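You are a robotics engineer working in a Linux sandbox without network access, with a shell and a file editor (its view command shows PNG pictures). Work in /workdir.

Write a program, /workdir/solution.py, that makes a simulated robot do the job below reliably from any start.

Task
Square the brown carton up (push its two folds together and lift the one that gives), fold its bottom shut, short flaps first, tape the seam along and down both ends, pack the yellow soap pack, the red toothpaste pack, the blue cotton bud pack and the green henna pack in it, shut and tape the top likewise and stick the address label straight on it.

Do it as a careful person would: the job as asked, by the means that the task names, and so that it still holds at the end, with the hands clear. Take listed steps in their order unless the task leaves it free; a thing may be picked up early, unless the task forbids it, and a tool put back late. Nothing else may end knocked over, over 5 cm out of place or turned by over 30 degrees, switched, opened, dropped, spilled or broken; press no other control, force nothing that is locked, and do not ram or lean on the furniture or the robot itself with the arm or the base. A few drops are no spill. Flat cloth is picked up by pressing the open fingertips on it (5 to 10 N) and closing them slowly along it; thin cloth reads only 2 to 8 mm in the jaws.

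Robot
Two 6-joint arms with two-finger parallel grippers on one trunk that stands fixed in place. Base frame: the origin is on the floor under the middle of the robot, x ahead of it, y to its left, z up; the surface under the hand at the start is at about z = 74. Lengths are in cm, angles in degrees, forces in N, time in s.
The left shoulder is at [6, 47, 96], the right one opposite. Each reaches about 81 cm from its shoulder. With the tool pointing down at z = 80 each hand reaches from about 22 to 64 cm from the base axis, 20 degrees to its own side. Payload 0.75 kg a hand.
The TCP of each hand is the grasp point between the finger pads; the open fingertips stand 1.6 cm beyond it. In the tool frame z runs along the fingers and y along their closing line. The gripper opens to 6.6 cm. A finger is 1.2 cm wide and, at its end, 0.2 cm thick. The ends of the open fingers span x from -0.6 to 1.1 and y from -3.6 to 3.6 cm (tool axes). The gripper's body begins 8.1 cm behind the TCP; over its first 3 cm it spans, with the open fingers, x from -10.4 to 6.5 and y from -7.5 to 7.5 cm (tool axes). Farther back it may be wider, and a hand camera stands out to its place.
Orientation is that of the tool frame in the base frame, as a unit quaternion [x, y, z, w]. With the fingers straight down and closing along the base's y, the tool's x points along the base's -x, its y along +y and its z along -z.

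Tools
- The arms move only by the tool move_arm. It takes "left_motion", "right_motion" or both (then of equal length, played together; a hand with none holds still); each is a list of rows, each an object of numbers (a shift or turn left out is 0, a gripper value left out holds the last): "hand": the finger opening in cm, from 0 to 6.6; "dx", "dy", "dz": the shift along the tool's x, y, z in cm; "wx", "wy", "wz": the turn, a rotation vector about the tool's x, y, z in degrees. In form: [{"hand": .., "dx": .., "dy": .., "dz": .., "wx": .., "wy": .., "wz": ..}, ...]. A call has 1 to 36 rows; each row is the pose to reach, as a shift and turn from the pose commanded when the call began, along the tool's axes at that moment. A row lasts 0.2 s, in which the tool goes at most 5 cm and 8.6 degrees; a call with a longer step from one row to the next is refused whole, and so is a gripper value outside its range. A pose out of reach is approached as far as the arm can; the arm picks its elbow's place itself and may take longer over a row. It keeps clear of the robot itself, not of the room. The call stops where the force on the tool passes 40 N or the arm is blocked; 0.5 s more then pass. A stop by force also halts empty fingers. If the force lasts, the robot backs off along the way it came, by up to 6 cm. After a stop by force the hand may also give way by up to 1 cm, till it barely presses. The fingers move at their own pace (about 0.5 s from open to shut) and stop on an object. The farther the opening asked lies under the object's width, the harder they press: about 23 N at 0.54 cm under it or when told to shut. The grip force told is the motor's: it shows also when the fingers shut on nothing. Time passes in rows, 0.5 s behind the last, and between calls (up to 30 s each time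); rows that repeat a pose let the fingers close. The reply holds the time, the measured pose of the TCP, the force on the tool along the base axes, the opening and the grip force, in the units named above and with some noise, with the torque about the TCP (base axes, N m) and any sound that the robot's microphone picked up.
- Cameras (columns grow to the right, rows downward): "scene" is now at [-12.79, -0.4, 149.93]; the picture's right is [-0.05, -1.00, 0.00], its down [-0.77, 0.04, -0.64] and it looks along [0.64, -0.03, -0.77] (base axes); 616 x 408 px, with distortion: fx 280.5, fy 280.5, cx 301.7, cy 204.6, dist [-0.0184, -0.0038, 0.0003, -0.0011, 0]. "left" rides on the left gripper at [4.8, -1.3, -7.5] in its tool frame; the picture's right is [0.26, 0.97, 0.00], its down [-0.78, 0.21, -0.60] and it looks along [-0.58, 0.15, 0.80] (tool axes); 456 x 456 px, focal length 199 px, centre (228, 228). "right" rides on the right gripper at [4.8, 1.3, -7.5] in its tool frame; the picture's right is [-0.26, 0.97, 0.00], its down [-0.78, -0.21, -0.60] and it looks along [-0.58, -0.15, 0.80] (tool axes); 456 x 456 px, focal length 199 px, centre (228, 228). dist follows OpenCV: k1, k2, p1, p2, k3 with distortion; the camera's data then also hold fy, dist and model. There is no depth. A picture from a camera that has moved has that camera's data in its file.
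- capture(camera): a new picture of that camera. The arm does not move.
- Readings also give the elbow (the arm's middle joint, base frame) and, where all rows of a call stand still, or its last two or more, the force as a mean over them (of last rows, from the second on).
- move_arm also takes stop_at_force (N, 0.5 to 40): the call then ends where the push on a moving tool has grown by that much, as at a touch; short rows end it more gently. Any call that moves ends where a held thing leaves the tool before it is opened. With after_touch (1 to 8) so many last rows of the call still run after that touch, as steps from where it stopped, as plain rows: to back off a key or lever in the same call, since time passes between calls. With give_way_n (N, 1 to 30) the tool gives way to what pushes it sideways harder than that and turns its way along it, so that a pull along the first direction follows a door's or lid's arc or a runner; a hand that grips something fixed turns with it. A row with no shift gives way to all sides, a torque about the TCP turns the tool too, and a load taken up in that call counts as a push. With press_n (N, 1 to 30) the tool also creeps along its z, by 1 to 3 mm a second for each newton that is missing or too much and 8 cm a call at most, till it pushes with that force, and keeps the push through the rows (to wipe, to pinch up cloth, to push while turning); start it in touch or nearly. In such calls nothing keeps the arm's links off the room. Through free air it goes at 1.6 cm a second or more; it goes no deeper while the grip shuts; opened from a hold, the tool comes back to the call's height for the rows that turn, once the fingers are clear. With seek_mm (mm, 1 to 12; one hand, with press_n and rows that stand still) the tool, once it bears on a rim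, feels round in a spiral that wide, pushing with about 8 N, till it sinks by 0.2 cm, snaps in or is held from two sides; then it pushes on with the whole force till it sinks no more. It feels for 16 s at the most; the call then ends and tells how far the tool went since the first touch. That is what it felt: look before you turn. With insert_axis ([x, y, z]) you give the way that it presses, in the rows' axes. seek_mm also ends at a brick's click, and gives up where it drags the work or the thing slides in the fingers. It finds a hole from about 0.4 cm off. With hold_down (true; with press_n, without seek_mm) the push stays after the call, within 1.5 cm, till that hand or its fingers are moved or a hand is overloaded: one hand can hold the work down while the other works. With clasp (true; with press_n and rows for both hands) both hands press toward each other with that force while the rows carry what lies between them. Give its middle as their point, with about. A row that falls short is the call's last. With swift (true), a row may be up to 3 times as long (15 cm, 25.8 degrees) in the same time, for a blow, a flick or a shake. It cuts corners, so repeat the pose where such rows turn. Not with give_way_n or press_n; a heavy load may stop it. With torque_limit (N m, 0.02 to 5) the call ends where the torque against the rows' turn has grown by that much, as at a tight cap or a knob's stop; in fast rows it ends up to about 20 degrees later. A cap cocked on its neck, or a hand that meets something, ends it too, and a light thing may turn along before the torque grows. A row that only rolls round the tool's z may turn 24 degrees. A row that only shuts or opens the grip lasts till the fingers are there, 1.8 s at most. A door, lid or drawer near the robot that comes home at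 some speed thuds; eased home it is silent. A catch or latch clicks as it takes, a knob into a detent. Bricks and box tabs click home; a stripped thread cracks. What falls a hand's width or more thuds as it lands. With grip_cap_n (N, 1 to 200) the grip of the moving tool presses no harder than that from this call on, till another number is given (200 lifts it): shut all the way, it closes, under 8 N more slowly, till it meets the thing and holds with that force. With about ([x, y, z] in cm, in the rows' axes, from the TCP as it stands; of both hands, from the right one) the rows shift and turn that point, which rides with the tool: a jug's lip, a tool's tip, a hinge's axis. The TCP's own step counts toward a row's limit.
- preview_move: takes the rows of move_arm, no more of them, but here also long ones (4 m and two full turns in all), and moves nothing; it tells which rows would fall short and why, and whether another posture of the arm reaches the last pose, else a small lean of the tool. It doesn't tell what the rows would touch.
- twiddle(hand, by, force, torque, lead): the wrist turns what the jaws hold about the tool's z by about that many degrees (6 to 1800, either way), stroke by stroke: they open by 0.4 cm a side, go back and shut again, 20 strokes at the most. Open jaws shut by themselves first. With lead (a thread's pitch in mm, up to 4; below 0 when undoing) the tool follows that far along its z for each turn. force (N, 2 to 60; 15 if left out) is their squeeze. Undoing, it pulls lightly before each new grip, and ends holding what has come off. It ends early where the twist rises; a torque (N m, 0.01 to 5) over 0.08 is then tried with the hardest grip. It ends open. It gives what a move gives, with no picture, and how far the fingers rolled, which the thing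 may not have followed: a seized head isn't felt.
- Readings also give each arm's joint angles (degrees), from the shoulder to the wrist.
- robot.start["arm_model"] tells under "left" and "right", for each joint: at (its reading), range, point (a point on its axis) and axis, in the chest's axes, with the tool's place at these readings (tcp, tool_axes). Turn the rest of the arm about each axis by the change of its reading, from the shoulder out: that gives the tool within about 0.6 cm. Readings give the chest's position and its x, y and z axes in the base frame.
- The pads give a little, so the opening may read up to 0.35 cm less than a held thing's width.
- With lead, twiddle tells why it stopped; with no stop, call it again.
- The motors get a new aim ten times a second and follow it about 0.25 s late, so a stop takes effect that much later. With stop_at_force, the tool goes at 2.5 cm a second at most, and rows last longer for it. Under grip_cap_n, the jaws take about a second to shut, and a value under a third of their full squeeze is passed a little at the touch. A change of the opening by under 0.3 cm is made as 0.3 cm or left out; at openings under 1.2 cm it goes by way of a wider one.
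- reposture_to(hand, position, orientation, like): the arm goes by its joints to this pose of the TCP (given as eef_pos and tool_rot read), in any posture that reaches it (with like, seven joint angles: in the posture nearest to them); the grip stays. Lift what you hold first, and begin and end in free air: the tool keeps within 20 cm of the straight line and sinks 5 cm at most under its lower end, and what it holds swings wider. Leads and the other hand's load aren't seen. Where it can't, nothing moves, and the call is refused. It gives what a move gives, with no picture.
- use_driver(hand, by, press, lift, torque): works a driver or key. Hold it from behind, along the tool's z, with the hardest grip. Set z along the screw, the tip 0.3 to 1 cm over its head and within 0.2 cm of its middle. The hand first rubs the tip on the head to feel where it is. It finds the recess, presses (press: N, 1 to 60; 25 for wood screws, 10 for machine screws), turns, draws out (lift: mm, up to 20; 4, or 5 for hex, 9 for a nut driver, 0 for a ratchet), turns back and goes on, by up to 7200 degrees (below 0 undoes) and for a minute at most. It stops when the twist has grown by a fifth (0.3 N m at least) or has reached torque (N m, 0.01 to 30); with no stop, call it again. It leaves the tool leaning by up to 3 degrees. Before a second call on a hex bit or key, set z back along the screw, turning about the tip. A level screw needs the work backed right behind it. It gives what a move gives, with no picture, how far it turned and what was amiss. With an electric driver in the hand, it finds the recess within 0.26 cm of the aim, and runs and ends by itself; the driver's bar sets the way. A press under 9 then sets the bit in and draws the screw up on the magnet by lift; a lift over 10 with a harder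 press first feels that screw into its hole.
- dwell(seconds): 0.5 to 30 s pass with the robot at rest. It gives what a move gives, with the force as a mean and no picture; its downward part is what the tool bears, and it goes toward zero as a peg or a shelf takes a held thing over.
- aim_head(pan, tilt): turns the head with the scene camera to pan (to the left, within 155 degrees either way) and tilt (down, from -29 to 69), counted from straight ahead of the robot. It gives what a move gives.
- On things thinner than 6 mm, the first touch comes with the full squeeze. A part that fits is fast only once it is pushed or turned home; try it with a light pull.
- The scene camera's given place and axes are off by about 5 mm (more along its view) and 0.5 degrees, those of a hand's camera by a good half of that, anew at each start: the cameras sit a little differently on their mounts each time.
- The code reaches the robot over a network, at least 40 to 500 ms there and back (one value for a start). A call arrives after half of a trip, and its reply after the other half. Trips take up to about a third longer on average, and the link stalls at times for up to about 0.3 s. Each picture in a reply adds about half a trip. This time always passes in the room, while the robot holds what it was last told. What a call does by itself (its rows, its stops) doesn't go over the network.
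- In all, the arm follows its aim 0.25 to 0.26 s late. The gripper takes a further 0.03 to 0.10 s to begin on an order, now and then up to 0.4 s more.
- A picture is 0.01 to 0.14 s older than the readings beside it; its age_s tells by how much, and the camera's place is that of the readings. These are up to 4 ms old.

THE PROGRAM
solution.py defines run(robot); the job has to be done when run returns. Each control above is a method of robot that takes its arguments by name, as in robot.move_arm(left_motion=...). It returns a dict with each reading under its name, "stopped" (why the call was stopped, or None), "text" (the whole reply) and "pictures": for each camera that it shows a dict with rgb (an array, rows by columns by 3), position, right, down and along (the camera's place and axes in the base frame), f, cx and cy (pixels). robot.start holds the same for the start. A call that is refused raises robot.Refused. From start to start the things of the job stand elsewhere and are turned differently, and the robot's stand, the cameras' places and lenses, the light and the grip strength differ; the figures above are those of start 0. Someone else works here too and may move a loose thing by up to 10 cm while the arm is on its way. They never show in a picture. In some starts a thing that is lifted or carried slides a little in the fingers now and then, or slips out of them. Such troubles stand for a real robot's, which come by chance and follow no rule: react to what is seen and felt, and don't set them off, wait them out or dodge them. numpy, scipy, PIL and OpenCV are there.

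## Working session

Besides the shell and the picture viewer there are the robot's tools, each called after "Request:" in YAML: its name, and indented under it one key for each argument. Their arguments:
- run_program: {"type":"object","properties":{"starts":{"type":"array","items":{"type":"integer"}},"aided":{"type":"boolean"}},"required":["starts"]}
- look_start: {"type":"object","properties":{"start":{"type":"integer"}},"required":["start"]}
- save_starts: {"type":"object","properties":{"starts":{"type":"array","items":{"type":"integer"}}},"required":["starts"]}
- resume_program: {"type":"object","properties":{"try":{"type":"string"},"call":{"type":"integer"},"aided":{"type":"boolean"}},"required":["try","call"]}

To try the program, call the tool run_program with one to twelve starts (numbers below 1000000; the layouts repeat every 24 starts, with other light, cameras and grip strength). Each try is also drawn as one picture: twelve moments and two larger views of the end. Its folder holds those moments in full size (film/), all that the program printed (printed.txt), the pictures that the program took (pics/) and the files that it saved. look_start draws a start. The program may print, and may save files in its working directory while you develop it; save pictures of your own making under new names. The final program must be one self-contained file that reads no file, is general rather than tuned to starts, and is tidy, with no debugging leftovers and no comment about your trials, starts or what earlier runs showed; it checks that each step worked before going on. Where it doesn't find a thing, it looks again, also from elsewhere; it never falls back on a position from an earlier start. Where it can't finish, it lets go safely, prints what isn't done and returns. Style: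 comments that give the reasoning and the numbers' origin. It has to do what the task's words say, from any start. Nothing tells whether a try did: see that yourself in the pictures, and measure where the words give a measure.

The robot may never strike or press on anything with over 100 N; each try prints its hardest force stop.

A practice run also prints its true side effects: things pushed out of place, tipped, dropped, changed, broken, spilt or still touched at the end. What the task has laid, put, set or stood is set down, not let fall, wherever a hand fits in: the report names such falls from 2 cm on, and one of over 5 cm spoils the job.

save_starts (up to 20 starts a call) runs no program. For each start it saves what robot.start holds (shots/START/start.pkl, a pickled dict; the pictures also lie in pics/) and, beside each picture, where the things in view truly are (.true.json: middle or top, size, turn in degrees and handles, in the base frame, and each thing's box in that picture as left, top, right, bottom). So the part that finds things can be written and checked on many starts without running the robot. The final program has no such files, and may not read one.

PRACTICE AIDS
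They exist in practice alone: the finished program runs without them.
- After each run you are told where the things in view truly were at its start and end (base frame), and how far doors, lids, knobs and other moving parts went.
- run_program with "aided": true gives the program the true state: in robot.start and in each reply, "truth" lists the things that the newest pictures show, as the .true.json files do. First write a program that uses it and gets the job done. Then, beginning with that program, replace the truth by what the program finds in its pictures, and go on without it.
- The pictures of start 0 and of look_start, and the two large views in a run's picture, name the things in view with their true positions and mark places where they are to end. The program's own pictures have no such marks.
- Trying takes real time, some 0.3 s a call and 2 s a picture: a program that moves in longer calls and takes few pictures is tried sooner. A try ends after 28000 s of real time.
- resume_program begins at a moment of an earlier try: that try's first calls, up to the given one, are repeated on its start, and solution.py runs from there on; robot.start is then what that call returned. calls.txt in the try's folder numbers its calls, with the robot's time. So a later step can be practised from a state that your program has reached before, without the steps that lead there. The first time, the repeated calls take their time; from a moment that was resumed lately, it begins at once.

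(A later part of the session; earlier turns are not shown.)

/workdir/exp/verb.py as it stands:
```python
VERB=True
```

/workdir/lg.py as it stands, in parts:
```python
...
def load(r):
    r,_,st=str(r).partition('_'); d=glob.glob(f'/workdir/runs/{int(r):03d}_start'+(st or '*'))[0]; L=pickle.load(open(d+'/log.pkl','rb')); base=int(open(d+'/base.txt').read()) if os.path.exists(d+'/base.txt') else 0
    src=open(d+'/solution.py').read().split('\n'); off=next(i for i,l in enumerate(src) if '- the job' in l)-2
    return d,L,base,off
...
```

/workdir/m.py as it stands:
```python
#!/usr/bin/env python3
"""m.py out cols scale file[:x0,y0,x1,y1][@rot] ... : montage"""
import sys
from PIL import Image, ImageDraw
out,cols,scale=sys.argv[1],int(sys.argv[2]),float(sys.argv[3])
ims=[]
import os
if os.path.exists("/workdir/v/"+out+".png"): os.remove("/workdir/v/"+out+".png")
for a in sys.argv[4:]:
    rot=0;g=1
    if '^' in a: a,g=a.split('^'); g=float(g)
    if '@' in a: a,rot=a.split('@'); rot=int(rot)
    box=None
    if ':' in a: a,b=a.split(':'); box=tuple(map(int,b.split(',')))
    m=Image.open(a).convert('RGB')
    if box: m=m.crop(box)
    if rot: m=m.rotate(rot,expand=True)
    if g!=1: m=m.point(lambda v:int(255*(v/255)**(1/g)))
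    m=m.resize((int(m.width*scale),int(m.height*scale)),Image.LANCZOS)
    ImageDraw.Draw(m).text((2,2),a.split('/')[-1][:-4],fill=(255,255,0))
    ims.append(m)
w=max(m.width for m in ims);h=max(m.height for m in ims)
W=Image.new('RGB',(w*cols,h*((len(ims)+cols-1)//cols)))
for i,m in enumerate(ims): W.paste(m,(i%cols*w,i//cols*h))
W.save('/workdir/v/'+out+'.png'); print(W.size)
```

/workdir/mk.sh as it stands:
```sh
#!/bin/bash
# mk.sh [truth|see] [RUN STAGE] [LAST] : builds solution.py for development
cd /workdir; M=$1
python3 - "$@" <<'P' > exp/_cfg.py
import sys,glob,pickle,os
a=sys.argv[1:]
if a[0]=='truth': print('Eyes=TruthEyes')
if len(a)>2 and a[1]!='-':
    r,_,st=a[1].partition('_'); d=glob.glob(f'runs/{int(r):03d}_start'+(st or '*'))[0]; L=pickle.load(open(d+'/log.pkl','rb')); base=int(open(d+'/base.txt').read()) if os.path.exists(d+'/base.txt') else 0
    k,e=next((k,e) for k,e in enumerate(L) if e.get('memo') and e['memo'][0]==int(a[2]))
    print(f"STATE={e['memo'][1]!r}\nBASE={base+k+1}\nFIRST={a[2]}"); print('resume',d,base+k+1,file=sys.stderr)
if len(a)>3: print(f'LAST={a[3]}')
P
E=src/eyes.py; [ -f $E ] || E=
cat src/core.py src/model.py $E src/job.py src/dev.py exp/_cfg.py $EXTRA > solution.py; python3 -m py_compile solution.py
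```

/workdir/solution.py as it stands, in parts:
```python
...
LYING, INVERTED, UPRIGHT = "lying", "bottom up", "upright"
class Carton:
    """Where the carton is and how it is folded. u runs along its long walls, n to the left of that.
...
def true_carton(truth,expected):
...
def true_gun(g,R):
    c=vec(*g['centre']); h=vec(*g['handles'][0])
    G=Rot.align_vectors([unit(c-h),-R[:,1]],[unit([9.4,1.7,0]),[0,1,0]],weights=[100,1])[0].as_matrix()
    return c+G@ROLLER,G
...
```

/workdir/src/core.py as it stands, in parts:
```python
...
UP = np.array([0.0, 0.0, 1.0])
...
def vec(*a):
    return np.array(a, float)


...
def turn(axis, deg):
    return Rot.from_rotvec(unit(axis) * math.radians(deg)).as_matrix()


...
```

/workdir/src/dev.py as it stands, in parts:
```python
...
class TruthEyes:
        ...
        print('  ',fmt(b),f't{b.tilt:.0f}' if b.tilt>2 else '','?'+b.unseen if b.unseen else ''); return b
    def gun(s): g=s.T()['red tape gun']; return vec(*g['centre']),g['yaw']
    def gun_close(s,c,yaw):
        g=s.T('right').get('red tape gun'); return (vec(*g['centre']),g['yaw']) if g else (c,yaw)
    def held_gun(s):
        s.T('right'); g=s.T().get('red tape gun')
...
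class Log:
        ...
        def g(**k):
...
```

View /workdir/v/t.png

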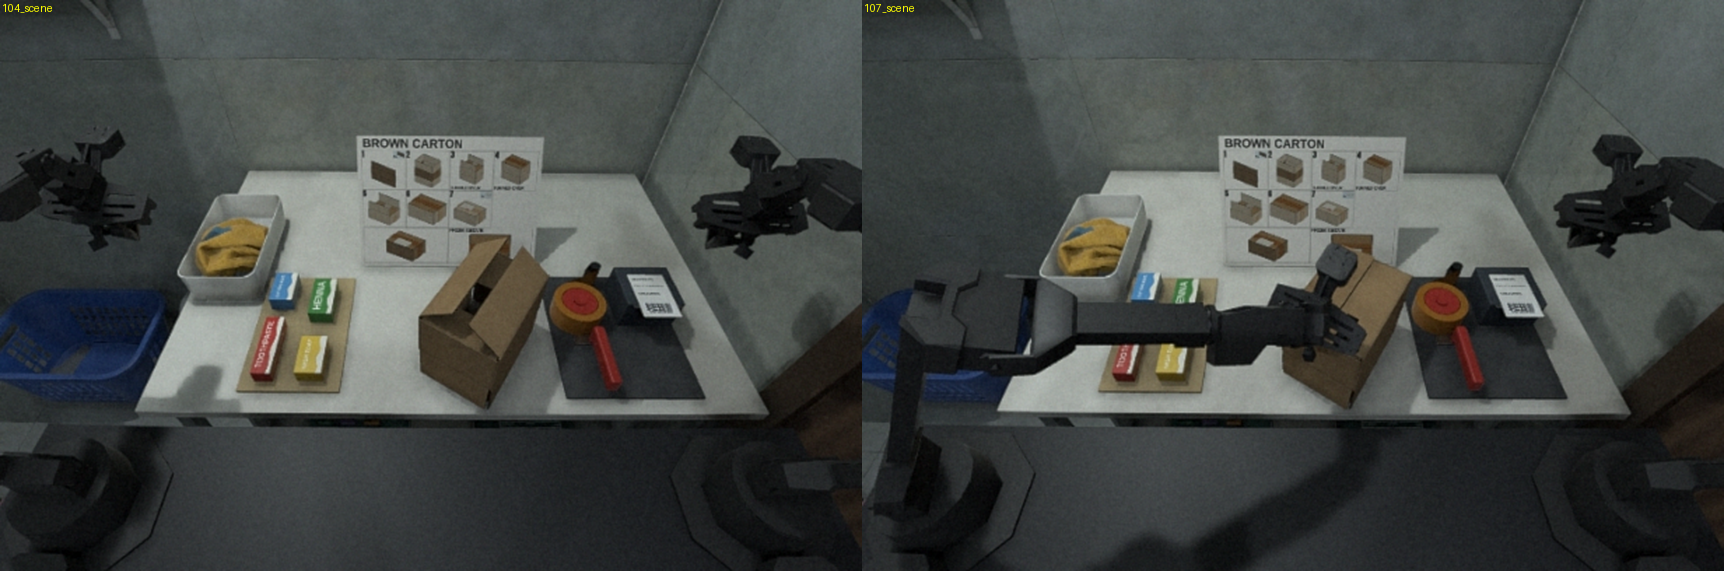

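```bash
cd /workdir && python3 - <<'P'
s=open('src/dev.py').read()
s=s.replace("""    def gun(s): g=s.T()['red tape gun']; return vec(*g['centre']),g['yaw']""","""    def gun(s):
        T=s.T(); g=T.get('red tape gun')
        if g: return vec(*g['centre']),g['yaw']
        l=T['address label']; return vec(*l['centre'])+turn(UP,l['yaw']+90)@vec(-3.5,13.8,-4.6),l['yaw']+90""")
open('src/dev.py','w').write(s)
P
EXTRA=exp/verb.py ./mk.sh truth 53 4 5
```

```text
resume runs/053_start2 71
```

Request:
resume_program:
  try: "runs/053_start2"
  call: 71
  aided: true

```text
start 2: the program ran to its end; ended at 333 s after 64 calls; force stops 0; side effects: none; picture: runs/057_start2/film.png
truly, at the start (base frame, cm): brown carton middle [42.7, 1.5, 74.2], turned -90.0 degrees; yellow soap pack middle [35.3, 21.8, 76.4], turned 0.0 degrees; brown carton inside top [38.5, 1.5, 81.8], turned -90.0 degrees; red toothpaste pack middle [37.6, 30.8, 76.4], turned 0.0 degrees; blue cotton bud pack middle [52.8, 30.8, 76.6], turned 0.0 degrees; green henna pack middle [50.3, 21.8, 76.5], turned 0.0 degrees; address label middle [47.3, -48.0, 82.3], turned -90.0 degrees; beige parts board middle [43.8, 25.8, 74.4], turned -90.0 degrees; brown carton back bottom flap middle [34.1, -13.5, 75.1], turned to 0.0 degrees (shut 90.0, open 0.0); brown carton back wall middle [42.7, -13.5, 75.1], turned to 178.0 degrees (shut 90.0, open 0.0); brown carton front bottom flap middle [34.1, 1.5, 74.2], turned to 0.0 degrees (shut 90.0, open 0.0); brown carton left bottom flap middle [34.5, 5.0, 74.8], turned to 0.0 degrees (shut 90.0, open 0.0); brown carton left wall middle [42.7, 5.0, 74.8], turned to 2.0 degrees (shut 90.0, open 0.0); brown carton back top flap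 middle [51.4, -13.5, 75.1], turned to 0.0 degrees (shut 90.0, open 0.0); brown carton front top flap middle [51.4, 1.5, 74.2], turned to 0.0 degrees (shut 90.0, open 0.0); brown carton left top flap middle [51.0, 5.0, 74.8], turned to 0.0 degrees (shut 90.0, open 0.0)
truly, at the end (base frame, cm): brown carton middle [36.0, -10.5, 79.0], turned 165.0 degrees; yellow soap pack middle [35.3, 21.8, 76.4], turned 0.0 degrees; brown carton inside top [38.1, -3.1, 74.8], turned 165.0 degrees; red toothpaste pack middle [37.6, 30.8, 76.4], turned 0.0 degrees; blue cotton bud pack middle [52.8, 30.8, 76.6], turned 0.0 degrees; green henna pack middle [50.3, 21.8, 76.5], turned 0.0 degrees; address label middle [47.3, -48.0, 82.3], turned -90.0 degrees; label feeder middle [49.9, -48.0, 78.5], turned -90.0 degrees; red tape gun middle [43.9, -34.5, 77.7], turned -1.0 degrees; black parts board middle [43.8, -41.0, 74.4], turned -90.0 degrees; beige parts board middle [43.8, 25.8, 74.4], turned -90.0 degrees; yellow t-shirt middle [66.9, 46.2, 77.4], its own corners (two of the hem, then the upper outer ends) [[62.9, 44.0, 74.5], [66.6, 43.8, 74.6], [73.2, 38.3, 74.5], [66.7, 52.3, 77.8]], the middle of its top edge [71.5, 48.5, 74.6], 19% lying open; white wash tub middle [66.8, 45.0, 78.0], turned -90.0 degrees; brown carton front top flap middle [36.0, -10.5, 87.6], turned to -0.8 degrees (shut 90.0, open 0.0); brown carton left top flap middle [48.5, -5.9, 87.2], turned to 0.0 degrees (shut 90.0, open 0.0); brown carton back top flap middle [39.4, 4.5, 87.6], turned to 0.3 degrees (shut 90.0, open 0.0)
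truly, parts that move: brown carton back bottom flap turns from 90 (shut) to 0 (open) degrees: 0 at the start, -1.4 to 90.8 on the way, 90.6 at the end; brown carton back wall turns from 90 (shut) to 0 (open) degrees: 178 at the start, 92.7 to 178 on the way, 92.7 at the end; brown carton front bottom flap turns from 90 (shut) to 0 (open) degrees: 0 at the start, -1.4 to 90.8 on the way, 90.6 at the end; brown carton left bottom flap turns from 90 (shut) to 0 (open) degrees: 0 at the start, 0 to 113.3 on the way, 105.5 at the end; brown carton left wall turns from 90 (shut) to 0 (open) degrees: 2 at the start, 2 to 87.3 on the way, 87.3 at the end; brown carton back top flap turns from 90 (shut) to 0 (open) degrees: 0 at the start, 0 to 2.8 on the way, 0.3 at the end; brown carton front top flap turns from 90 (shut) to 0 (open) degrees: 0 at the start, -1.3 to 1 on the way, -0.8 at the end; brown carton left top flap turns from 90 (shut) to 0 (open) degrees: 0 at the start, 0 to 0 on the way, 0 at the end
#4 shutting and taping th @71 t=158
   bot 39.4,-11.5 y-32 c87 f95/107/54/53  ?02
   gun [12.7  3.3 14.3] 40
   heard rip, rip, rip 98
   heard rip, rip, rip, rip 102
   heard rip 103
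   heard rip 104
   heard snap 106
   gun [12.   5.2 14.9] 38
   bot 39.1,-11.4 y-31 c87 f90/90/90/91  ?012
#5 turning it over @119 t=294
   upr 37.8,-3.1 y-14 c90 f0/0/0/-1  ?c0
```

View /workdir/runs/057_start2/film.png

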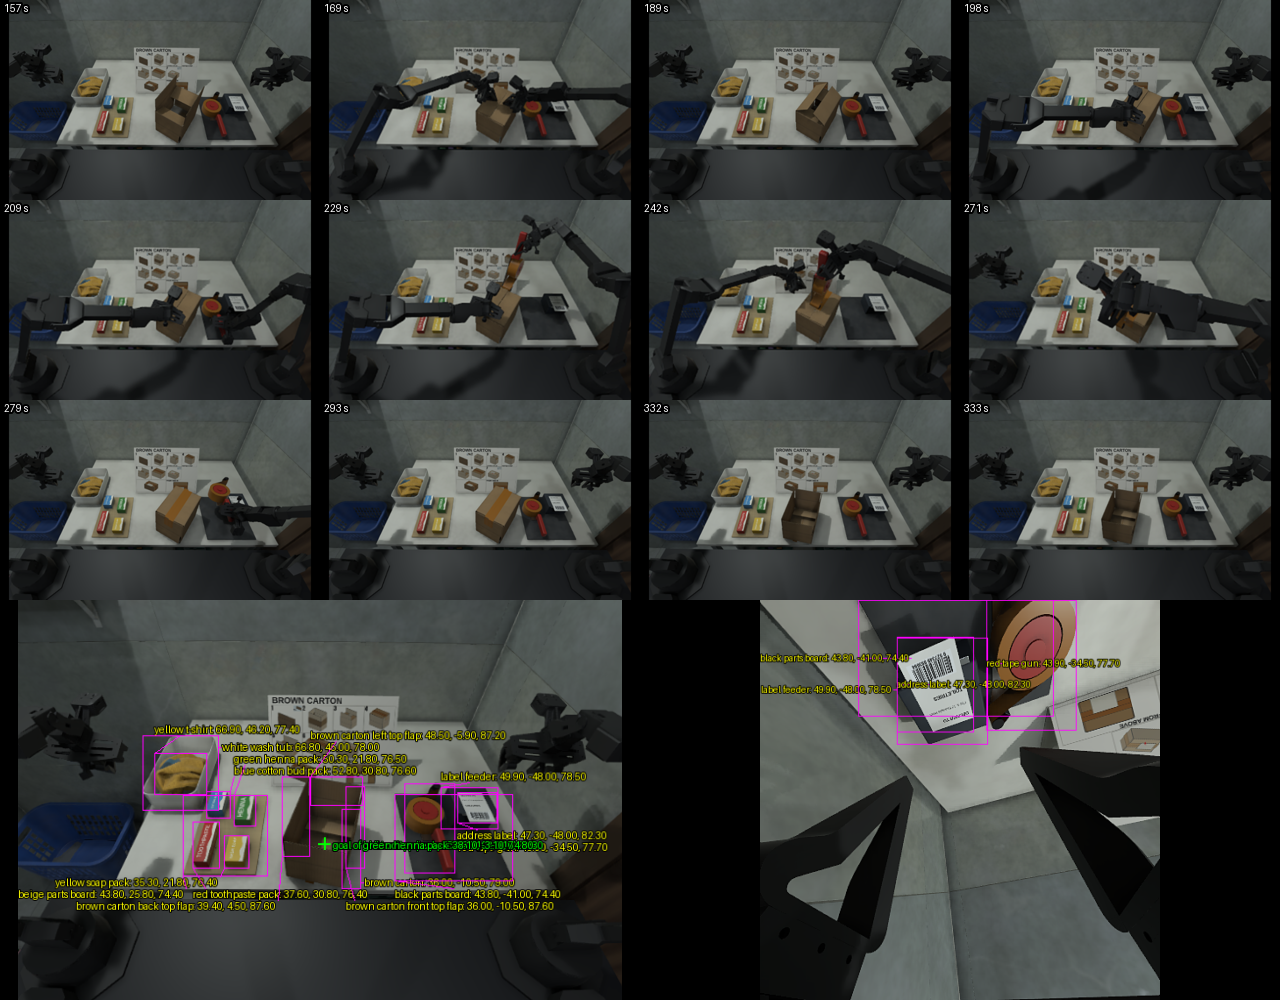

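```bash
cd /workdir && python3 lg.py 57 78 136 a gun; ls runs/057_start2/pics | grep png
```

```text
78 step:394  l[ 41.   46.2 102.9]e[0.5 0.3 0.4]o0.0 r[ 40.6 -46.4 102.1]e[ 0.1 -0.4 -0.3]o0.0 C[35.0, -17.8, 86.4]y-32t90 fbf53 rbf107 gun[43.7, -34.2, 77.7]y0.0t0
79 carton:678 scene C[35.0, -17.8, 86.4]y-32t90 fbf53 rbf107 gun[43.7, -34.2, 77.7]y0.0t0
80 hold_fla:402  l[ 32.4  -8.2 101.3]e[-1.1 -0.4  0.2]o6.0 C[35.0, -17.8, 86.4]y-32t90 bbf54 fbf53 lbf107 lw87 rbf107
81 hold_fla:403  l[33.6 -7.8 91.8]e[ 0.6 -0.9  2.8]o5.0 C[34.9, -17.9, 86.4]y-32t90 bbf88 fbf91 lbf107 lw87 rbf106
82 gun:682 scene C[34.9, -17.9, 86.4]y-32t90 bbf88 fbf91 lw87 rbf106
83 take_gun:414  r[ 41.  -35.6  88.8]e[0.4 0.4 0.4]o6.0 C[34.9, -17.9, 86.4]y-32t90 bbf88 fbf91 lw87 rbf106 gun[43.7, -34.2, 77.7]y0.0t0
84 take_gun:415  r[ 40.7 -35.9  80.7]e[0.1 0.1 0.3]o6.0 C[34.9, -17.9, 86.4]y-32t90 bbf88 fbf91 lw87 rbf106 gun[43.7, -34.2, 77.7]y0.0t0
85 gun_clos:686 right C[34.9, -17.9, 86.4]y-32t90 bbf88 fbf91 lw87 rbf106 gun[43.7, -34.2, 77.7]y0.0t0
86 take_gun:419  r[ 40.8 -35.8  76.7]e[0.3 0.2 0.3]o6.0 C[34.9, -17.9, 86.4]y-32t90 bbf88 fbf91 lw87 rbf106 gun[43.7, -34.2, 77.7]y0.0t0
87 take_gun:420  r[ 40.9 -35.6  76.5]e[0.4 0.4 0.1]o6.0 C[34.9, -17.9, 86.4]y-32t90 bbf88 fbf91 lw87 rbf106 gun[43.7, -34.2, 77.7]y0.0t0
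88 take_gun:420  r[ 40.5 -36.   76.3]e[ 0.  -0.  -0.1]o6.0 C[34.9, -17.9, 86.4]y-32t90 bbf88 fbf91 lw87 rbf106 gun[43.7, -34.2, 77.7]y0.0t0
89 jaws:90  r[ 40.4 -36.   76.2]e[-0.1  0.  -0.2]o2.2 C[34.9, -17.9, 86.4]y-32t90 bbf88 fbf91 lw87 rbf106 gun[43.6, -34.6, 77.7]y2.0t0
90 take_gun:423  r[ 39.5 -36.5  90.1]e[-0.9 -0.5 -1.3]o2.2 C[34.9, -17.9, 86.4]y-32t90 bbf88 fbf91 lw87 rbf106 gun[43.4, -34.9, 90.9]y-2.0t11
91 held_gun:688 right C[34.9, -17.9, 86.4]y-32t90 bbf88 fbf91 lw87 rbf106 gun[43.4, -34.9, 90.9]y-2.0t11
92 held_gun:688 scene C[34.9, -17.9, 86.4]y-32t90 bbf88 fbf91 lw87 rbf106 gun[43.4, -34.9, 90.9]y-2.0t11
93 step:460  r[ 53.9 -18.5 114.1]e[-0.1 -0.1 -1.3]o2.2 C[34.9, -17.9, 86.4]y-32t90 bbf88 fbf91 lw87 rbf106 gun[54.8, -20.7, 110.3]y-10.0t91
94 step:463  r[ 58.8 -21.4 103.8]e[ 0.1 -0.2 -0.2]o2.2 C[34.9, -17.9, 86.4]y-32t90 bbf88 fbf91 lw87 rbf106 gun[58.6, -23.0, 99.7]y139.0t92
95 step:464  l[35.9 -7.2 91.8]e[ 0.9 -0.9  2.8]o5.0 r[ 57.  -19.  102.7]e[ 1.9 -2.3 -1.1]o2.3 C[34.7, -17.8, 86.4]y-31t90 bbf87 fbf91 lw87 rbf106 gun[57.1, -20.8, 98.5]y140.0t91
96 step:465  r[ 56.3 -18.7 108.7]e[ 1.3 -1.4 -1. ]o2.3 C[34.7, -17.8, 86.4]y-31t90 bbf87 fbf91 lw87 rbf106 gun[56.4, -20.6, 104.5]y141.0t91
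97 step:466  l[34.2 -7.9 91.8]e[ 1.  -0.8  2.8]o5.0 r[ 53.2 -17.7 110.6]e[ 0.4 -0.1 -0.6]o2.2 C[34.7, -17.8, 86.4]y-31t90 bbf89 fbf91 lw87 rbf106 gun[53.6, -19.6, 106.3]y130.0t91
98 step:467  rip, rip, ri r[ 38.3  -8.5 111.2]e[ 0.2 -0.1  1.1]o2.2 C[34.7, -17.8, 86.4]y-31t90 bbf90 fbf91 lw87 rbf106 gun[39.3, -10.9, 107.2]y-20.0t92
99 step:468  l[38.4  4.  94.5]e[ 0.5  0.1 -0.2]o5.0 C[34.7, -17.8, 86.4]y-31t90 bbf90 fbf91 lw87 rbf106 gun[39.3, -10.9, 107.2]y-20.0t92
100 step:469  l[47.9 -4.5 94.5]e[0.8 0.3 0. ]o0.0 C[34.7, -17.8, 86.4]y-31t90 bbf90 fbf91 lw87 rbf106 gun[39.3, -10.9, 107.2]y-20.0t92
101 step:470  l[44.8 -8.5 92.4]e[ 0.3 -1.   4. ]o0.0 C[34.7, -17.8, 86.4]y-31t90 bbf90 fbf91 lw87 rbf106 gun[39.3, -10.9, 107.2]y-20.0t92
102 step:471  rip, rip, ri r[ 19.1   3.  105.3]e[-0.1  0.2  0.4]o2.3 C[34.7, -17.8, 86.4]y-31t90 bbf91 fbf91 lw87 rbf106 gun[22.0, -0.7, 104.2]y-31.0t91
103 step:472  rip r[ 17.4   4.6 102. ]e[-1.2  0.5 -0.2]o2.2 C[34.7, -17.8, 86.4]y-31t90 bbf91 fbf91 lw87 rbf106 gun[20.3, 0.7, 100.8]y-34.0t90
104 step:473  rip l[43.1 -9.4 92.3]e[ 0.6 -0.8  4.3]o0.0 r[17.7  4.8 97.5]e[-3.1  1.2  0.1]o2.3 C[34.8, -17.8, 86.4]y-31t90 bbf91 fbf91 lw87 rbf106 gun[20.6, 0.8, 96.3]y-34.0t90
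105 step:476  l[44.7 -8.7 92.4]e[ 0.2 -1.2  4. ]o0.0 r[ 19.7   3.1 104.2]e[-0.4  0.3 -0.9]o2.3 C[34.8, -17.8, 86.4]y-31t90 bbf91 fbf91 lw87 rbf106 gun[21.5, 0.0, 100.8]y-31.0t90
106 step:477  snap r[ 20.1   2.7 116.1]e[-0.5  0.3 -0.3]o2.3 C[34.8, -17.8, 86.4]y-31t90 bbf91 fbf91 lw87 rbf106 gun[21.9, -0.1, 112.6]y-29.0t91
107 step:478  l[48.9 -1.9 98.7]e[-0.  -0.1 -0.7]o0.0 C[34.8, -17.8, 86.4]y-31t90 bbf91 fbf91 lw87 rbf106 gun[21.9, 0.0, 112.6]y-29.0t91
108 step:479  l[ 40.4  46.2 102.6]e[-0.1  0.2  0.2]o0.0 C[34.8, -17.8, 86.4]y-31t90 bbf91 fbf91 lw87 rbf106 gun[21.9, 0.0, 112.7]y-29.0t91
109 step:480  r[ 26.1 -15.5 120.9]e[-0.3  0.2  0.1]o2.2 C[34.8, -17.8, 86.4]y-31t90 bbf91 fbf91 lw87 rbf106 gun[27.7, -18.2, 117.3]y-26.0t92
110 put_gun_:434  r[ 40.3 -35.9  89.4]e[ 0.2 -0.   0.2]o2.2 C[34.8, -17.8, 86.4]y-31t90 bbf91 fbf91 rbf106 gun[44.4, -34.9, 90.4]y-5.0t2
111 held_gun:688 right C[34.8, -17.8, 86.4]y-31t90 bbf91 fbf91 rbf106 gun[44.4, -34.9, 90.4]y-5.0t2
112 held_gun:688 scene C[34.8, -17.8, 86.4]y-31t90 bbf91 fbf91 lbf106 gun[44.4, -34.9, 90.3]y-5.0t2
113 put_gun_:436  r[ 39.8 -35.3  79.6]e[ 0.   0.2 -0. ]o2.2 C[34.8, -17.8, 86.4]y-31t90 bbf91 fbf91 lbf106 gun[43.8, -34.4, 80.8]y-1.0t0
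114 put_gun_:437  r[ 39.9 -35.4  76.4]e[0.1 0.1 0.1]o2.2 C[34.8, -17.8, 86.4]y-31t90 bbf91 fbf91 lbf106 gun[43.9, -34.5, 77.7]y-1.0t0
115 jaws:90  r[ 40.1 -35.2  76.6]e[0.4 0.3 0.2]o5.0 C[34.8, -17.8, 86.4]y-31t90 bbf91 fbf91 lbf106 gun[43.9, -34.5, 77.7]y-1.0t0
116 put_gun_:439  r[ 36.7 -35.9  87.9]e[ 0.1 -0.   0.1]o5.0 C[34.8, -17.8, 86.4]y-31t90 bbf91 fbf91 lbf106 gun[43.9, -34.5, 77.7]y-1.0t0
117 put_gun_:440  r[ 40.  -46.2 102.3]e[-0.4 -0.2 -0.1]o5.0 C[34.8, -17.8, 86.4]y-31t90 fbf91 gun[43.9, -34.5, 77.7]y-1.0t0
118 carton:678 scene C[34.8, -17.8, 86.4]y-31t90 fbf91 gun[43.9, -34.5, 77.7]y-1.0t0
119 run:738 dwell C[34.8, -17.8, 86.4]y-31t90 fbf91 gun[43.9, -34.5, 77.7]y-1.0t0
120 step:501  l[44.3 -2.1 93. ]e[-0.9 -0.7 -0.3]o0.0 r[ 46.1 -39.3  98.2]e[0.3 0.2 0.1]o6.6 C[34.8, -17.8, 86.4]y-31t90 bbf91 fbf91 lbf106 lw87 gun[43.9, -34.5, 77.7]y-1.0t0
121 step:501 repost C[34.8, -17.8, 86.4]y-31t90 bbf91 fbf91 lbf106 lw87 gun[43.9, -34.5, 77.7]y-1.0t0
122 step:501 repost C[34.8, -17.8, 86.4]y-31t90 bbf91 fbf91 lbf106 lw87 gun[43.9, -34.5, 77.7]y-1.0t0
123 step:501  r[ 32.6 -21.2  92.7]e[-0.3  0.3 -0.6]o6.6 C[34.8, -17.8, 86.4]y-31t90 bbf91 fbf91 lbf106 lw87
124 step:502  l[44.7 -2.2 85.1]e[-0.   0.1 -0.2]o0.0 r[ 33.6 -20.6  85.4]e[0.1 0.1 0. ]o6.6 C[34.8, -17.8, 86.4]y-31t90 bbf91 fbf91 lbf106 lw87
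125 step:503  l[43.4 -4.2 84.9]e[ 6.2  4.3 -0.7]o0.0 r[ 35.  -18.5  85.6]e[ 0.2 -0.9 -0.4]o6.6 C[34.8, -18.0, 86.4]y-34t90 bbf91 fbf91 lbf106 lw87
126 step:504  l[41.6  4.6 85.8]e[ 4.1  3.5 -0.3]o0.0 r[ 35.  -10.4  85.6]e[-0.1 -0.8 -1. ]o6.6 C[35.8, -10.6, 87.0]y161t94 bbf91 fbf91 lbf106 lw87
127 step:504  l[41.8  5.5 83. ]e[ 4.   3.6 -0.5]o0.0 r[35.5 -9.9 82.8]e[ 0. -1. -1.]o6.6 C[36.5, -9.9, 84.0]y162t94 bbf91 fbf91 lbf106 lw87
128 step:505  l[42.1  5.4 80.4]e[ 4.3  3.6 -0.1]o0.0 r[35.5 -9.9 80. ]e[ 0.  -1.1 -0.8]o6.6 C[36.5, -10.0, 80.4]y160t91 bbf91 fbf91 lbf106 lw87
129 step:506  l[42.5  8.3 79.7]e[-0.3  0.3 -0.5]o0.0 r[ 35.1 -13.2  79.9]e[-0.  -0.1 -0.2]o6.6 C[36.0, -10.5, 79.0]y165t90 bbf91 fbf91 lbf106 lw87
130 step:507  l[43.4 10.3 93.6]e[-0.2  0.3 -0.5]o0.0 r[ 34.5 -15.1  93.9]e[ 0.  -0.2 -0.2]o6.6 C[36.0, -10.5, 79.0]y165t90 bbf91 fbf91 lbf106 lw87
131 step:508  l[ 40.1  46.2 102.2]e[-0.3  0.3 -0.3]o0.0 r[ 44.6 -22.9  97.3]e[ 0.2 -0.1  0. ]o6.6 C[36.0, -10.5, 79.0]y165t90 fbf91 lbf106 lw87 gun[43.9, -34.5, 77.7]y-1.0t0
132 step:508 repost C[36.0, -10.5, 79.0]y165t90 lbf106 lw87 gun[43.9, -34.5, 77.7]y-1.0t0
133 step:508  r[ 40.4 -46.  102.5]e[-0.1 -0.   0. ]o6.6 C[36.0, -10.5, 79.0]y165t90  gun[43.9, -34.5, 77.7]y-1.0t0
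134 carton:678 scene C[36.0, -10.5, 79.0]y165t90  gun[43.9, -34.5, 77.7]y-1.0t0
135 run:738 dwell C[36.0, -10.5, 79.0]y165t90  gun[43.9, -34.5, 77.7]y-1.0t0
104_scene.png
107_scene.png
110_right.png
117_right.png
118_scene.png
141_right.png
142_scene.png
148_scene.png
165_scene.png
```

```bash
cd /workdir && ls runs/057_start2/film; P=runs/057_start2/pics; python3 m.py t 3 3.5 $P/148_scene.png:270,140,430,310 $P/165_scene.png:240,150,400,320 $P/142_scene.png:330,120,490,290
```

```text
00_157s.png
01_169s.png
02_189s.png
03_198s.png
04_209s.png
05_229s.png
06_242s.png
07_271s.png
08_279s.png
09_293s.png
10_332s.png
11_333s.png
(1680, 595)
```

View /workdir/v/t.png

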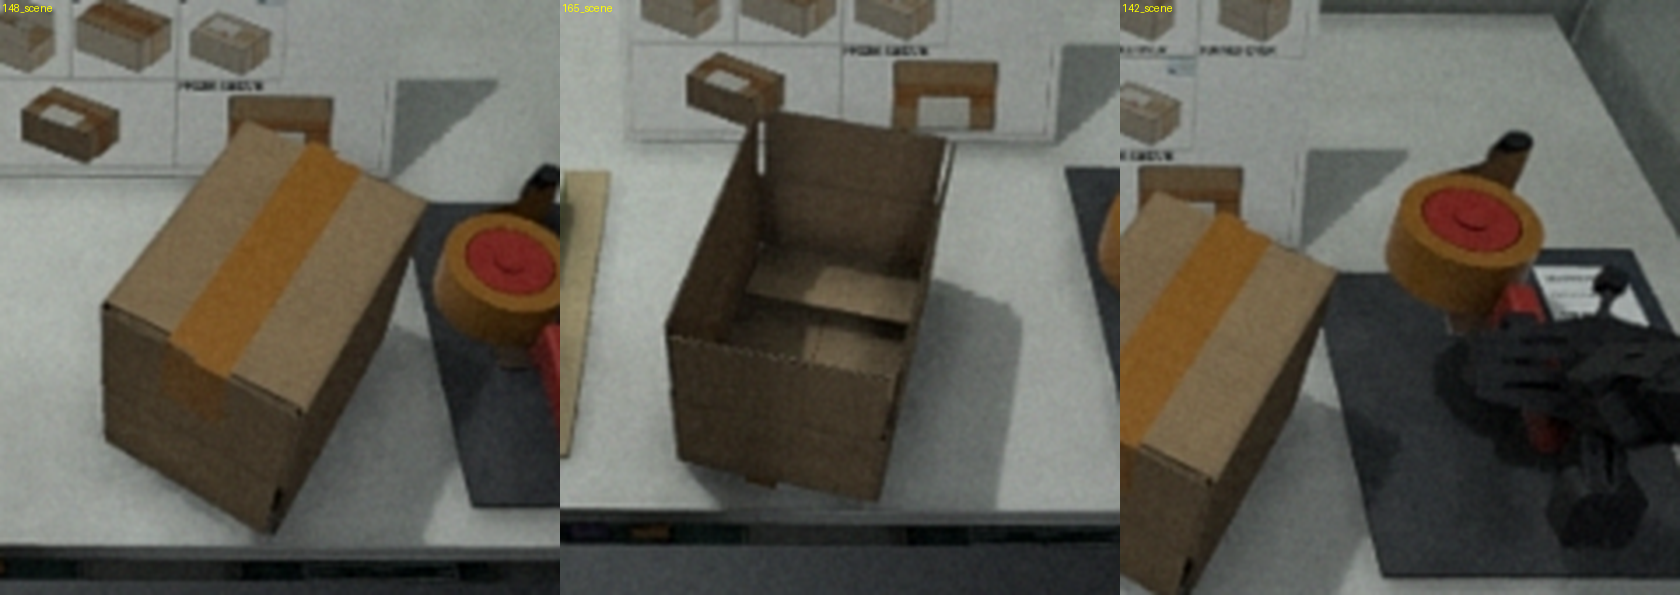

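```bash
cd /workdir && cat > gl.py <<'P'
#!/usr/bin/env python3
"""gl.py RUN from to: true roller path in the carton's frame"""
import sys
from lg import *
G={}; exec(open('/workdir/solution.py').read(),G); globals().update({k:G[k] for k in 'true_carton true_gun Carton vec UP INVERTED azimuth math wrap'.split()})
d,L,base,off=load(sys.argv[1]); a,b=int(sys.argv[2]),int(sys.argv[3])
for k,e in enumerate(L):
    n=base+k+1
    T={t['name']:t for t in e.get('truth',[])}
    if not a<=n<=b or 'right_eef_pos' not in e or 'red tape gun' not in T: continue
    box=true_carton(e['truth'],Carton(INVERTED,40,-10,-32)); R=Rot.from_quat(e['right_tool_rot']).as_matrix(); p=np.array(e['right_eef_pos'])
    if box is None: continue
    r,A=true_gun(T['red tape gun'],R); q=r-box.top
    nm,l=next(((n_,l) for n_,l in e['stack'] if n_ not in('g','play','go','travel','repost','park','settle','T','picture','shot')),('?',0))
    print(n,l,'roller',vec(-q@box.u,q@box.n,q[2]),'pitch %.0f'%math.degrees(math.atan2(-A[2,0],A[:,0]@box.u)),'lean %.0f'%math.degrees(math.asin(A[:,0]@box.n)),'inhand',R.T@(r-p),'F',np.array(e['right_force'])@np.c_[box.u,box.n,UP],'box %.1f %.1f %.0f'%(box.x,box.y,box.yaw),e.get('heard',''))
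P
python3 gl.py 57 90 110; grep -n "roller" exp/e2[0-5]*.py | head -5; ls exp; grep -l "." runs/04[0-2]*/solution.py
```

```text
90 768 roller [-30.3 -14.5  -3. ] pitch 12 lean 30 inhand [12.7  3.3 14.3] F [  2.5  -0.4 -11.7] box 39.2 -11.6 -32 
93 805 roller [-14.1   0.7   4.4] pitch 87 lean 1 inhand [12.3  3.6 15. ] F [-10.3 -15.8 -15.4] box 39.2 -11.6 -32 
94 808 roller [-14.4   1.   -4.4] pitch 104 lean 2 inhand [12.4  3.5 14.8] F [-15.5 -14.4  -9.5] box 39.2 -11.6 -32 
95 809 roller [-13.    1.7  -6. ] pitch 101 lean 1 inhand [12.7  1.4 15.1] F [22.8 19.3 -0.4] box 39.0 -11.5 -31 
96 810 roller [-12.9   1.4  -0.3] pitch 98 lean 0 inhand [12.8  1.5 15.1] F [10.   6.5 -6.5] box 39.0 -11.4 -31 
97 811 roller [-10.9   1.    1.1] pitch 95 lean 1 inhand [12.5  3.2 15.2] F [11.4 14.9  2.7] box 39.0 -11.5 -31 
98 812 roller [2.5 0.9 1. ] pitch 81 lean 1 inhand [13.1  3.9 14.8] F [ 2.6 12.4  9.2] box 39.0 -11.4 -31 rip, rip, rip
99 813 roller [2.5 0.9 1. ] pitch 81 lean 1 inhand [13.   3.9 14.8] F [1.1 9.9 8.5] box 39.0 -11.4 -31 
100 814 roller [2.5 0.9 1. ] pitch 81 lean 1 inhand [13.   3.8 14.8] F [2.1 9.5 6.5] box 39.0 -11.4 -31 
101 815 roller [2.4 1.  1. ] pitch 81 lean 1 inhand [13.   3.7 14.9] F [1.6 7.  5. ] box 39.0 -11.4 -31 
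102 816 roller [10.5  0.3  1.3] pitch 31 lean -0 inhand [13.6  2.5 14.8] F [  9.8 -11.1  -1.5] box 39.0 -11.4 -31 rip, rip, rip, rip
103 817 roller [12.5  0.3 -1.9] pitch 31 lean -2 inhand [13.4  5.2 14.4] F [ 5.3 -8.3 -2.8] box 39.0 -11.4 -31 rip
104 818 roller [12.3  0.3 -6.4] pitch 30 lean -2 inhand [13.5  6.2 14.1] F [-10.9  -0.1   2.7] box 39.1 -11.4 -31 rip
105 821 roller [19.1  0.7 -5.5] pitch 65 lean 0 inhand [12.8  5.8 14.6] F [-11.8  16.1  -2.5] box 39.1 -11.4 -31 
106 822 roller [19.3  1.   6.3] pitch 67 lean 1 inhand [12.6  5.7 14.7] F [  9.2 -14.4 -14. ] box 39.1 -11.4 -31 snap
107 823 roller [19.5  1.1  6.2] pitch 67 lean 1 inhand [12.5  5.9 14.7] F [  7.8 -12.7 -13.3] box 39.1 -11.4 -31 
108 824 roller [19.4  1.1  6.3] pitch 67 lean 1 inhand [12.5  5.8 14.7] F [  5.8 -10.3  -9.3] box 39.1 -11.4 -31 
109 825 roller [  5.7 -11.3  10.9] pitch 70 lean 1 inhand [12.7  5.2 14.8] F [-3.7 10.1  5.8] box 39.1 -11.4 -31 
110 779 roller [-31.5 -15.2  -1.5] pitch 2 lean 27 inhand [12.1  5.2 14.9] F [ 0.4  1.2 -0.9] box 39.1 -11.4 -31 
exp/e20.py:10:        if g: e=g[0]-top; print(tag,A.last['stopped'],'roller',vec(e@d,e@n,e[2]),'m',vec(m@d,m@n,m[2]),'al',round(math.degrees(math.atan2(-g[1][2,0],-g[1][:,0]@d))),' '.join(w for w in angles(A.last).split() if w[:3] in('bbf','fbf')),TT(A).get('brown carton',{}).get('centre'),tapes(A))
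exp/e21.py:10:        if g: e=g[0]-top; print(tag,A.last['stopped'],'roller',vec(e@d,e@n,e[2]),'m',vec(m@d,m@n,m[2]),'al',round(math.degrees(math.atan2(-g[1][2,0],-g[1][:,0]@d))),' '.join(w for w in angles(A.last).split() if w[:3] in('bbf','fbf')),TT(A).get('brown carton',{}).get('centre'),A.force('right'))
_cfg.py
_rs.py
e1.py
e10.py
e11.py
e12.py
e12b.py
e13.py
e14.py
e15.py
e16.py
e17.py
e18.py
e19.py
e2.py
e20.py
e21.py
e22.py
e23.py
e24.py
e25.py
e26.py
e27.py
e28.py
e29.py
e3.py
e4.py
e5.py
e6.py
e7.py
e8.py
e9.py
gunlib.py
lib.py
verb.py
x1.py
runs/040_start2/solution.py
runs/041_start2/solution.py
runs/042_start2/solution.py
```

```bash
cd /workdir && cat runs/041_start2/printed.txt | cut -c1-200; cat runs/042_start2/printed.txt | cut -c1-200; cat exp/gunlib.py; cat exp/e24.py
```

```text
carton [35.7 -8.1 86.4] u [0.87, -0.49, 0.0] v [0.0, -0.0, -1.0] 87.5 res 0.1 bbf=90 bw=92 fbf=91 lbf=104 lw=88 rbf=96 rtf=1 rw=88
6  [ 6.4 -0.5  1.1] m [ 6.8 -0.   1.2] al 58 [31.6, -14.6, 86.4] -5.871123934049583
11  [10.7 -0.6  1.2] m [11.8 -0.1  0.4] al 25 [31.6, -14.6, 86.4] -11.443785956632572
12  [14.2 -0.9 -2.8] m [13.8 -0.2 -1.6] al 29 [31.6, -14.6, 86.4] -14.014666840595346
corner  [12.3 -0.8 -2.6] m [12.1  0.1 -1.5] al 22 [31.6, -14.6, 86.4] -7.596744174221866
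down0  [12.2 -0.8 -3.2] m [11.8  0.4 -1.5] al 20 [31.7, -14.7, 86.4] -2.222553481016355
down1  [12.  -0.2 -5.5] m [11.3  0.3 -3.2] al 19 [32.0, -15.0, 86.4] -3.6893039750608576
down2  [12.  -0.4 -7.8] m [11.2  0.3 -5.3] al 20 [32.0, -15.0, 86.4] 4.2963141083150935
off  [17.2 -0.2 -7.6] m [16.6  0.4 -5.4] al 16 [32.0, -15.0, 86.4] -18.675536953515433
up stopped in row 3 (right hand): the force on the tool passed its limit at 40 N (the readings are from after the stop); the commanded pose is now the measured one [17.3 -0.5 -7.6] m [16.6 -0.  -5.5] 
carton [36.  -8.4 86.4] u [0.88, -0.48, -0.0] v [-0.0, 0.0, -1.0] 87.5 res 0.2 bbf=90 btf=2 bw=92 fbf=91 lbf=104 ltf=-0 lw=88 rbf=96
start  [12.3 -0.1 -7.8] m [12.3 -0.1 -7.8] al 19 [32.0, -15.0, 86.4] None
28  [12.2 -0.7 -7.9] m [12.  -0.2 -7.7] al 28 [32.1, -15.2, 86.4] None
36  [12.1 -0.7 -7.7] m [11.9 -0.2 -7.6] al 36 [32.1, -15.2, 86.4] None
44  [12.3 -0.8 -7.6] m [11.9 -0.3 -7.4] al 44 [32.1, -15.3, 86.4] None
48  [14.  -1.1 -6.9] m [13.5 -0.7 -6.8] al 48 [32.1, -15.3, 86.4] None
52  [15.4 -1.3 -6.9] m [15.2 -0.8 -6.9] al 51 [32.1, -15.3, 86.4] None
58  [17.  -0.7 -6.8] m [16.8 -0.8 -6.9] al 57 [32.1, -15.3, 86.4] None
up  [17.5 -0.2  4.5] m [17.4 -0.5  4.3] al 59 [32.1, -15.3, 86.4] snap
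ROLLER=vec(14.2,-4.7,0)
def gun_axes(daz,al):
    d=heading(daz); X=-cd(al)*d-sd(al)*UP; Y=-sd(al)*d+cd(al)*UP
    return np.c_[X,Y,np.cross(X,Y)]
def gun_tool(roller,daz,al,delta,gx,gz=-0.3):
    G=gun_axes(daz,al)
    return vec(*roller)+G@(vec(gx,-1.8,gz)-ROLLER), G@aim(0,delta)
def gun_true(A):
    g=TT(A).get('red tape gun')
    if not g: return None
    p,R=A.pose('right'); c=vec(*g['centre']); h=vec(*g['handles'][0])
    G=Rot.align_vectors([unit(c-h),-R[:,1]],[unit([9.4,1.7,0]),[0,1,0]],weights=[100,1])[0].as_matrix()
    return c+G@ROLLER,G
def gun_in_hand(A):
    r,G=gun_true(A); p,R=A.pose('right'); return R.T@(r-p),R.T@G
def tapes(A): return [t for t in A.last['truth'] if 'tape' in t['name'] and 'gun' not in t['name']]
def carry_gun(robot,off,H):
    if type(robot.r).__name__!='Fake': return
    P=[(3.6+5.3*cd(a),1+5.3*sd(a),z) for a in range(0,360,20) for z in (-2.9,2.9)]+[(x,y,z) for x in (-15,-11,-7) for y in (-2.9,-.7) for z in (-1.5,1.5)]+[(x,y,z) for x in (4,7,10,13,14.5) for y in (-5.6,-3,-0.7) for z in (-2.9,2.9)]
    robot.r.carry['right']=off+(np.array(P)-ROLLER)@H.T
def exp(A,robot):
    fake=type(robot.r).__name__=='Fake'
    c,M,th=carton_state(A,robot); u=M[:,0]; d=-u; n=np.cross(UP,u); top=c+5.15*UP; daz=azim(d)
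    off,H=vec(12.5,3.5,14.2),aim(0,38,180).T; A.last=robot.dwell(seconds=0.5)
    if not fake: off,H=gun_in_hand(A)
    carry_gun(robot,off,H)
    def T(x,z,al,F=vec(0,0,0),y=0): return push(A,'right',top+x*d+z*UP+y*n,gun_axes(daz,al)@H.T,F,off)
    def tell(tag):
        g=gun_true(A); m=where(A,'right',off)-top
        if g and not fake: e=g[0]-top; print(tag,(A.last['stopped'] or '')[:30],vec(e@d,e@n,e[2]),'m',vec(m@d,m@n,m[2]),'al',round(math.degrees(math.atan2(-g[1][2,0],-g[1][:,0]@d))),TT(A).get('brown carton',{}).get('centre'),A.last.get('heard'))
    tell('start')
    for al in (28,36,44): A.go(step=0.7,swing=3,right=T(12.5,-6,al,-5*d)); tell(al)
    A.picture('scene')
    for x,al in ((14,48),(15.5,52),(17,58)): A.go(step=0.7,swing=3,right=T(x,-5,al)); tell(al)
    A.picture('scene')
    A.go(right=T(17,6,60)); tell('up'); A.picture('scene')
    A.last=robot.dwell(seconds=0.5);A.last=robot.dwell(seconds=0.5)
```

```bash
cd /workdir && cat exp/e23.py; python3 - <<'P'
import pickle,glob,numpy as np,os
print(os.listdir('runs/041_start2'))
P
python3 lg.py 41 0 400 2>&1 | tail -40 | cut -c1-200
```

```text
def exp(A,robot):
    fake=type(robot.r).__name__=='Fake'
    c,M,th=carton_state(A,robot); u=M[:,0]; d=-u; n=np.cross(UP,u); top=c+5.15*UP; daz=azim(d)
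    off,H=vec(12.5,3.5,14.2),aim(0,38,180).T; A.last=robot.dwell(seconds=0.5)
    if not fake: H=gun_in_hand(A)[1]
    carry_gun(robot,off,H)
    def T(x,z,al,F=vec(0,0,0),y=0.5): return push(A,'right',top+x*d+z*UP+y*n,gun_axes(daz,al)@H.T,F,off)
    def tell(tag):
        g=gun_true(A); m=where(A,'right',off)-top
        if g and not fake: e=g[0]-top; print(tag,A.last['stopped'] or '',vec(e@d,e@n,e[2]),'m',vec(m@d,m@n,m[2]),'al',round(math.degrees(math.atan2(-g[1][2,0],-g[1][:,0]@d))),TT(A).get('brown carton',{}).get('centre'),A.force('right')@d)
    R=aim(azim(u)-55,40); P=top+3*u+5.8*n
    Lp=lambda f: push(A,'left',P,R,-12*UP+f*d,TIP)
    A.go(step=1,right=T(6,1.5,60,-5*UP+2*d),left=Lp(0)); tell(6)
    A.go(step=0.7,right=T(11,1.5,30,-5*UP+2*d)); tell(11)
    A.go(step=0.4,right=T(12.2,1.3,22,-5*UP+2*d)); tell(12)
    A.go(step=0.4,right=T(12.5,0.5,18,-4*UP-3*d),left=Lp(2)); tell('corner')
    A.go(step=0.4,right=T(12.5,-0.5,15,-2*UP-7*d),left=Lp(6)); tell('down0')
    A.go(step=0.5,right=T(12.5,-2,12,-2*UP-8*d)); tell('down1')
    A.go(step=0.5,right=T(12.5,-4.5,12,-2*UP-8*d)); tell('down2')
    A.go(step=1,right=T(17,-4.5,10),left=Lp(0)); tell('off')
    A.go(right=T(17,6,25)); tell('up')
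    A.travel(right=[T(5,12,50,y=-12),T(0,12,70,y=-25)]); A.picture('scene')
    A.last=robot.dwell(seconds=0.5);A.last=robot.dwell(seconds=0.5)
['film', 'calls.txt', 'solution.py', 'base.txt', 'printed.txt', 'pics', 'log.pkl', 'film.png']
Traceback (most recent call last):
  File "/workdir/lg.py", line 12, in <module>
    d,L,base,off=load(sys.argv[1]); a,b=int(sys.argv[2]),int(sys.argv[3]); sides=sys.argv[4] if len(sys.argv)>4 else ''
                 ~~~~^^^^^^^^^^^^^
  File "/workdir/lg.py", line 8, in load
    src=open(d+'/solution.py').read().split('\n'); off=next(i for i,l in enumerate(src) if '- the job' in l)-2
                                                       ~~~~^^^^^^^^^^^^^^^^^^^^^^^^^^^^^^^^^^^^^^^^^^^^^^^^^
StopIteration
```

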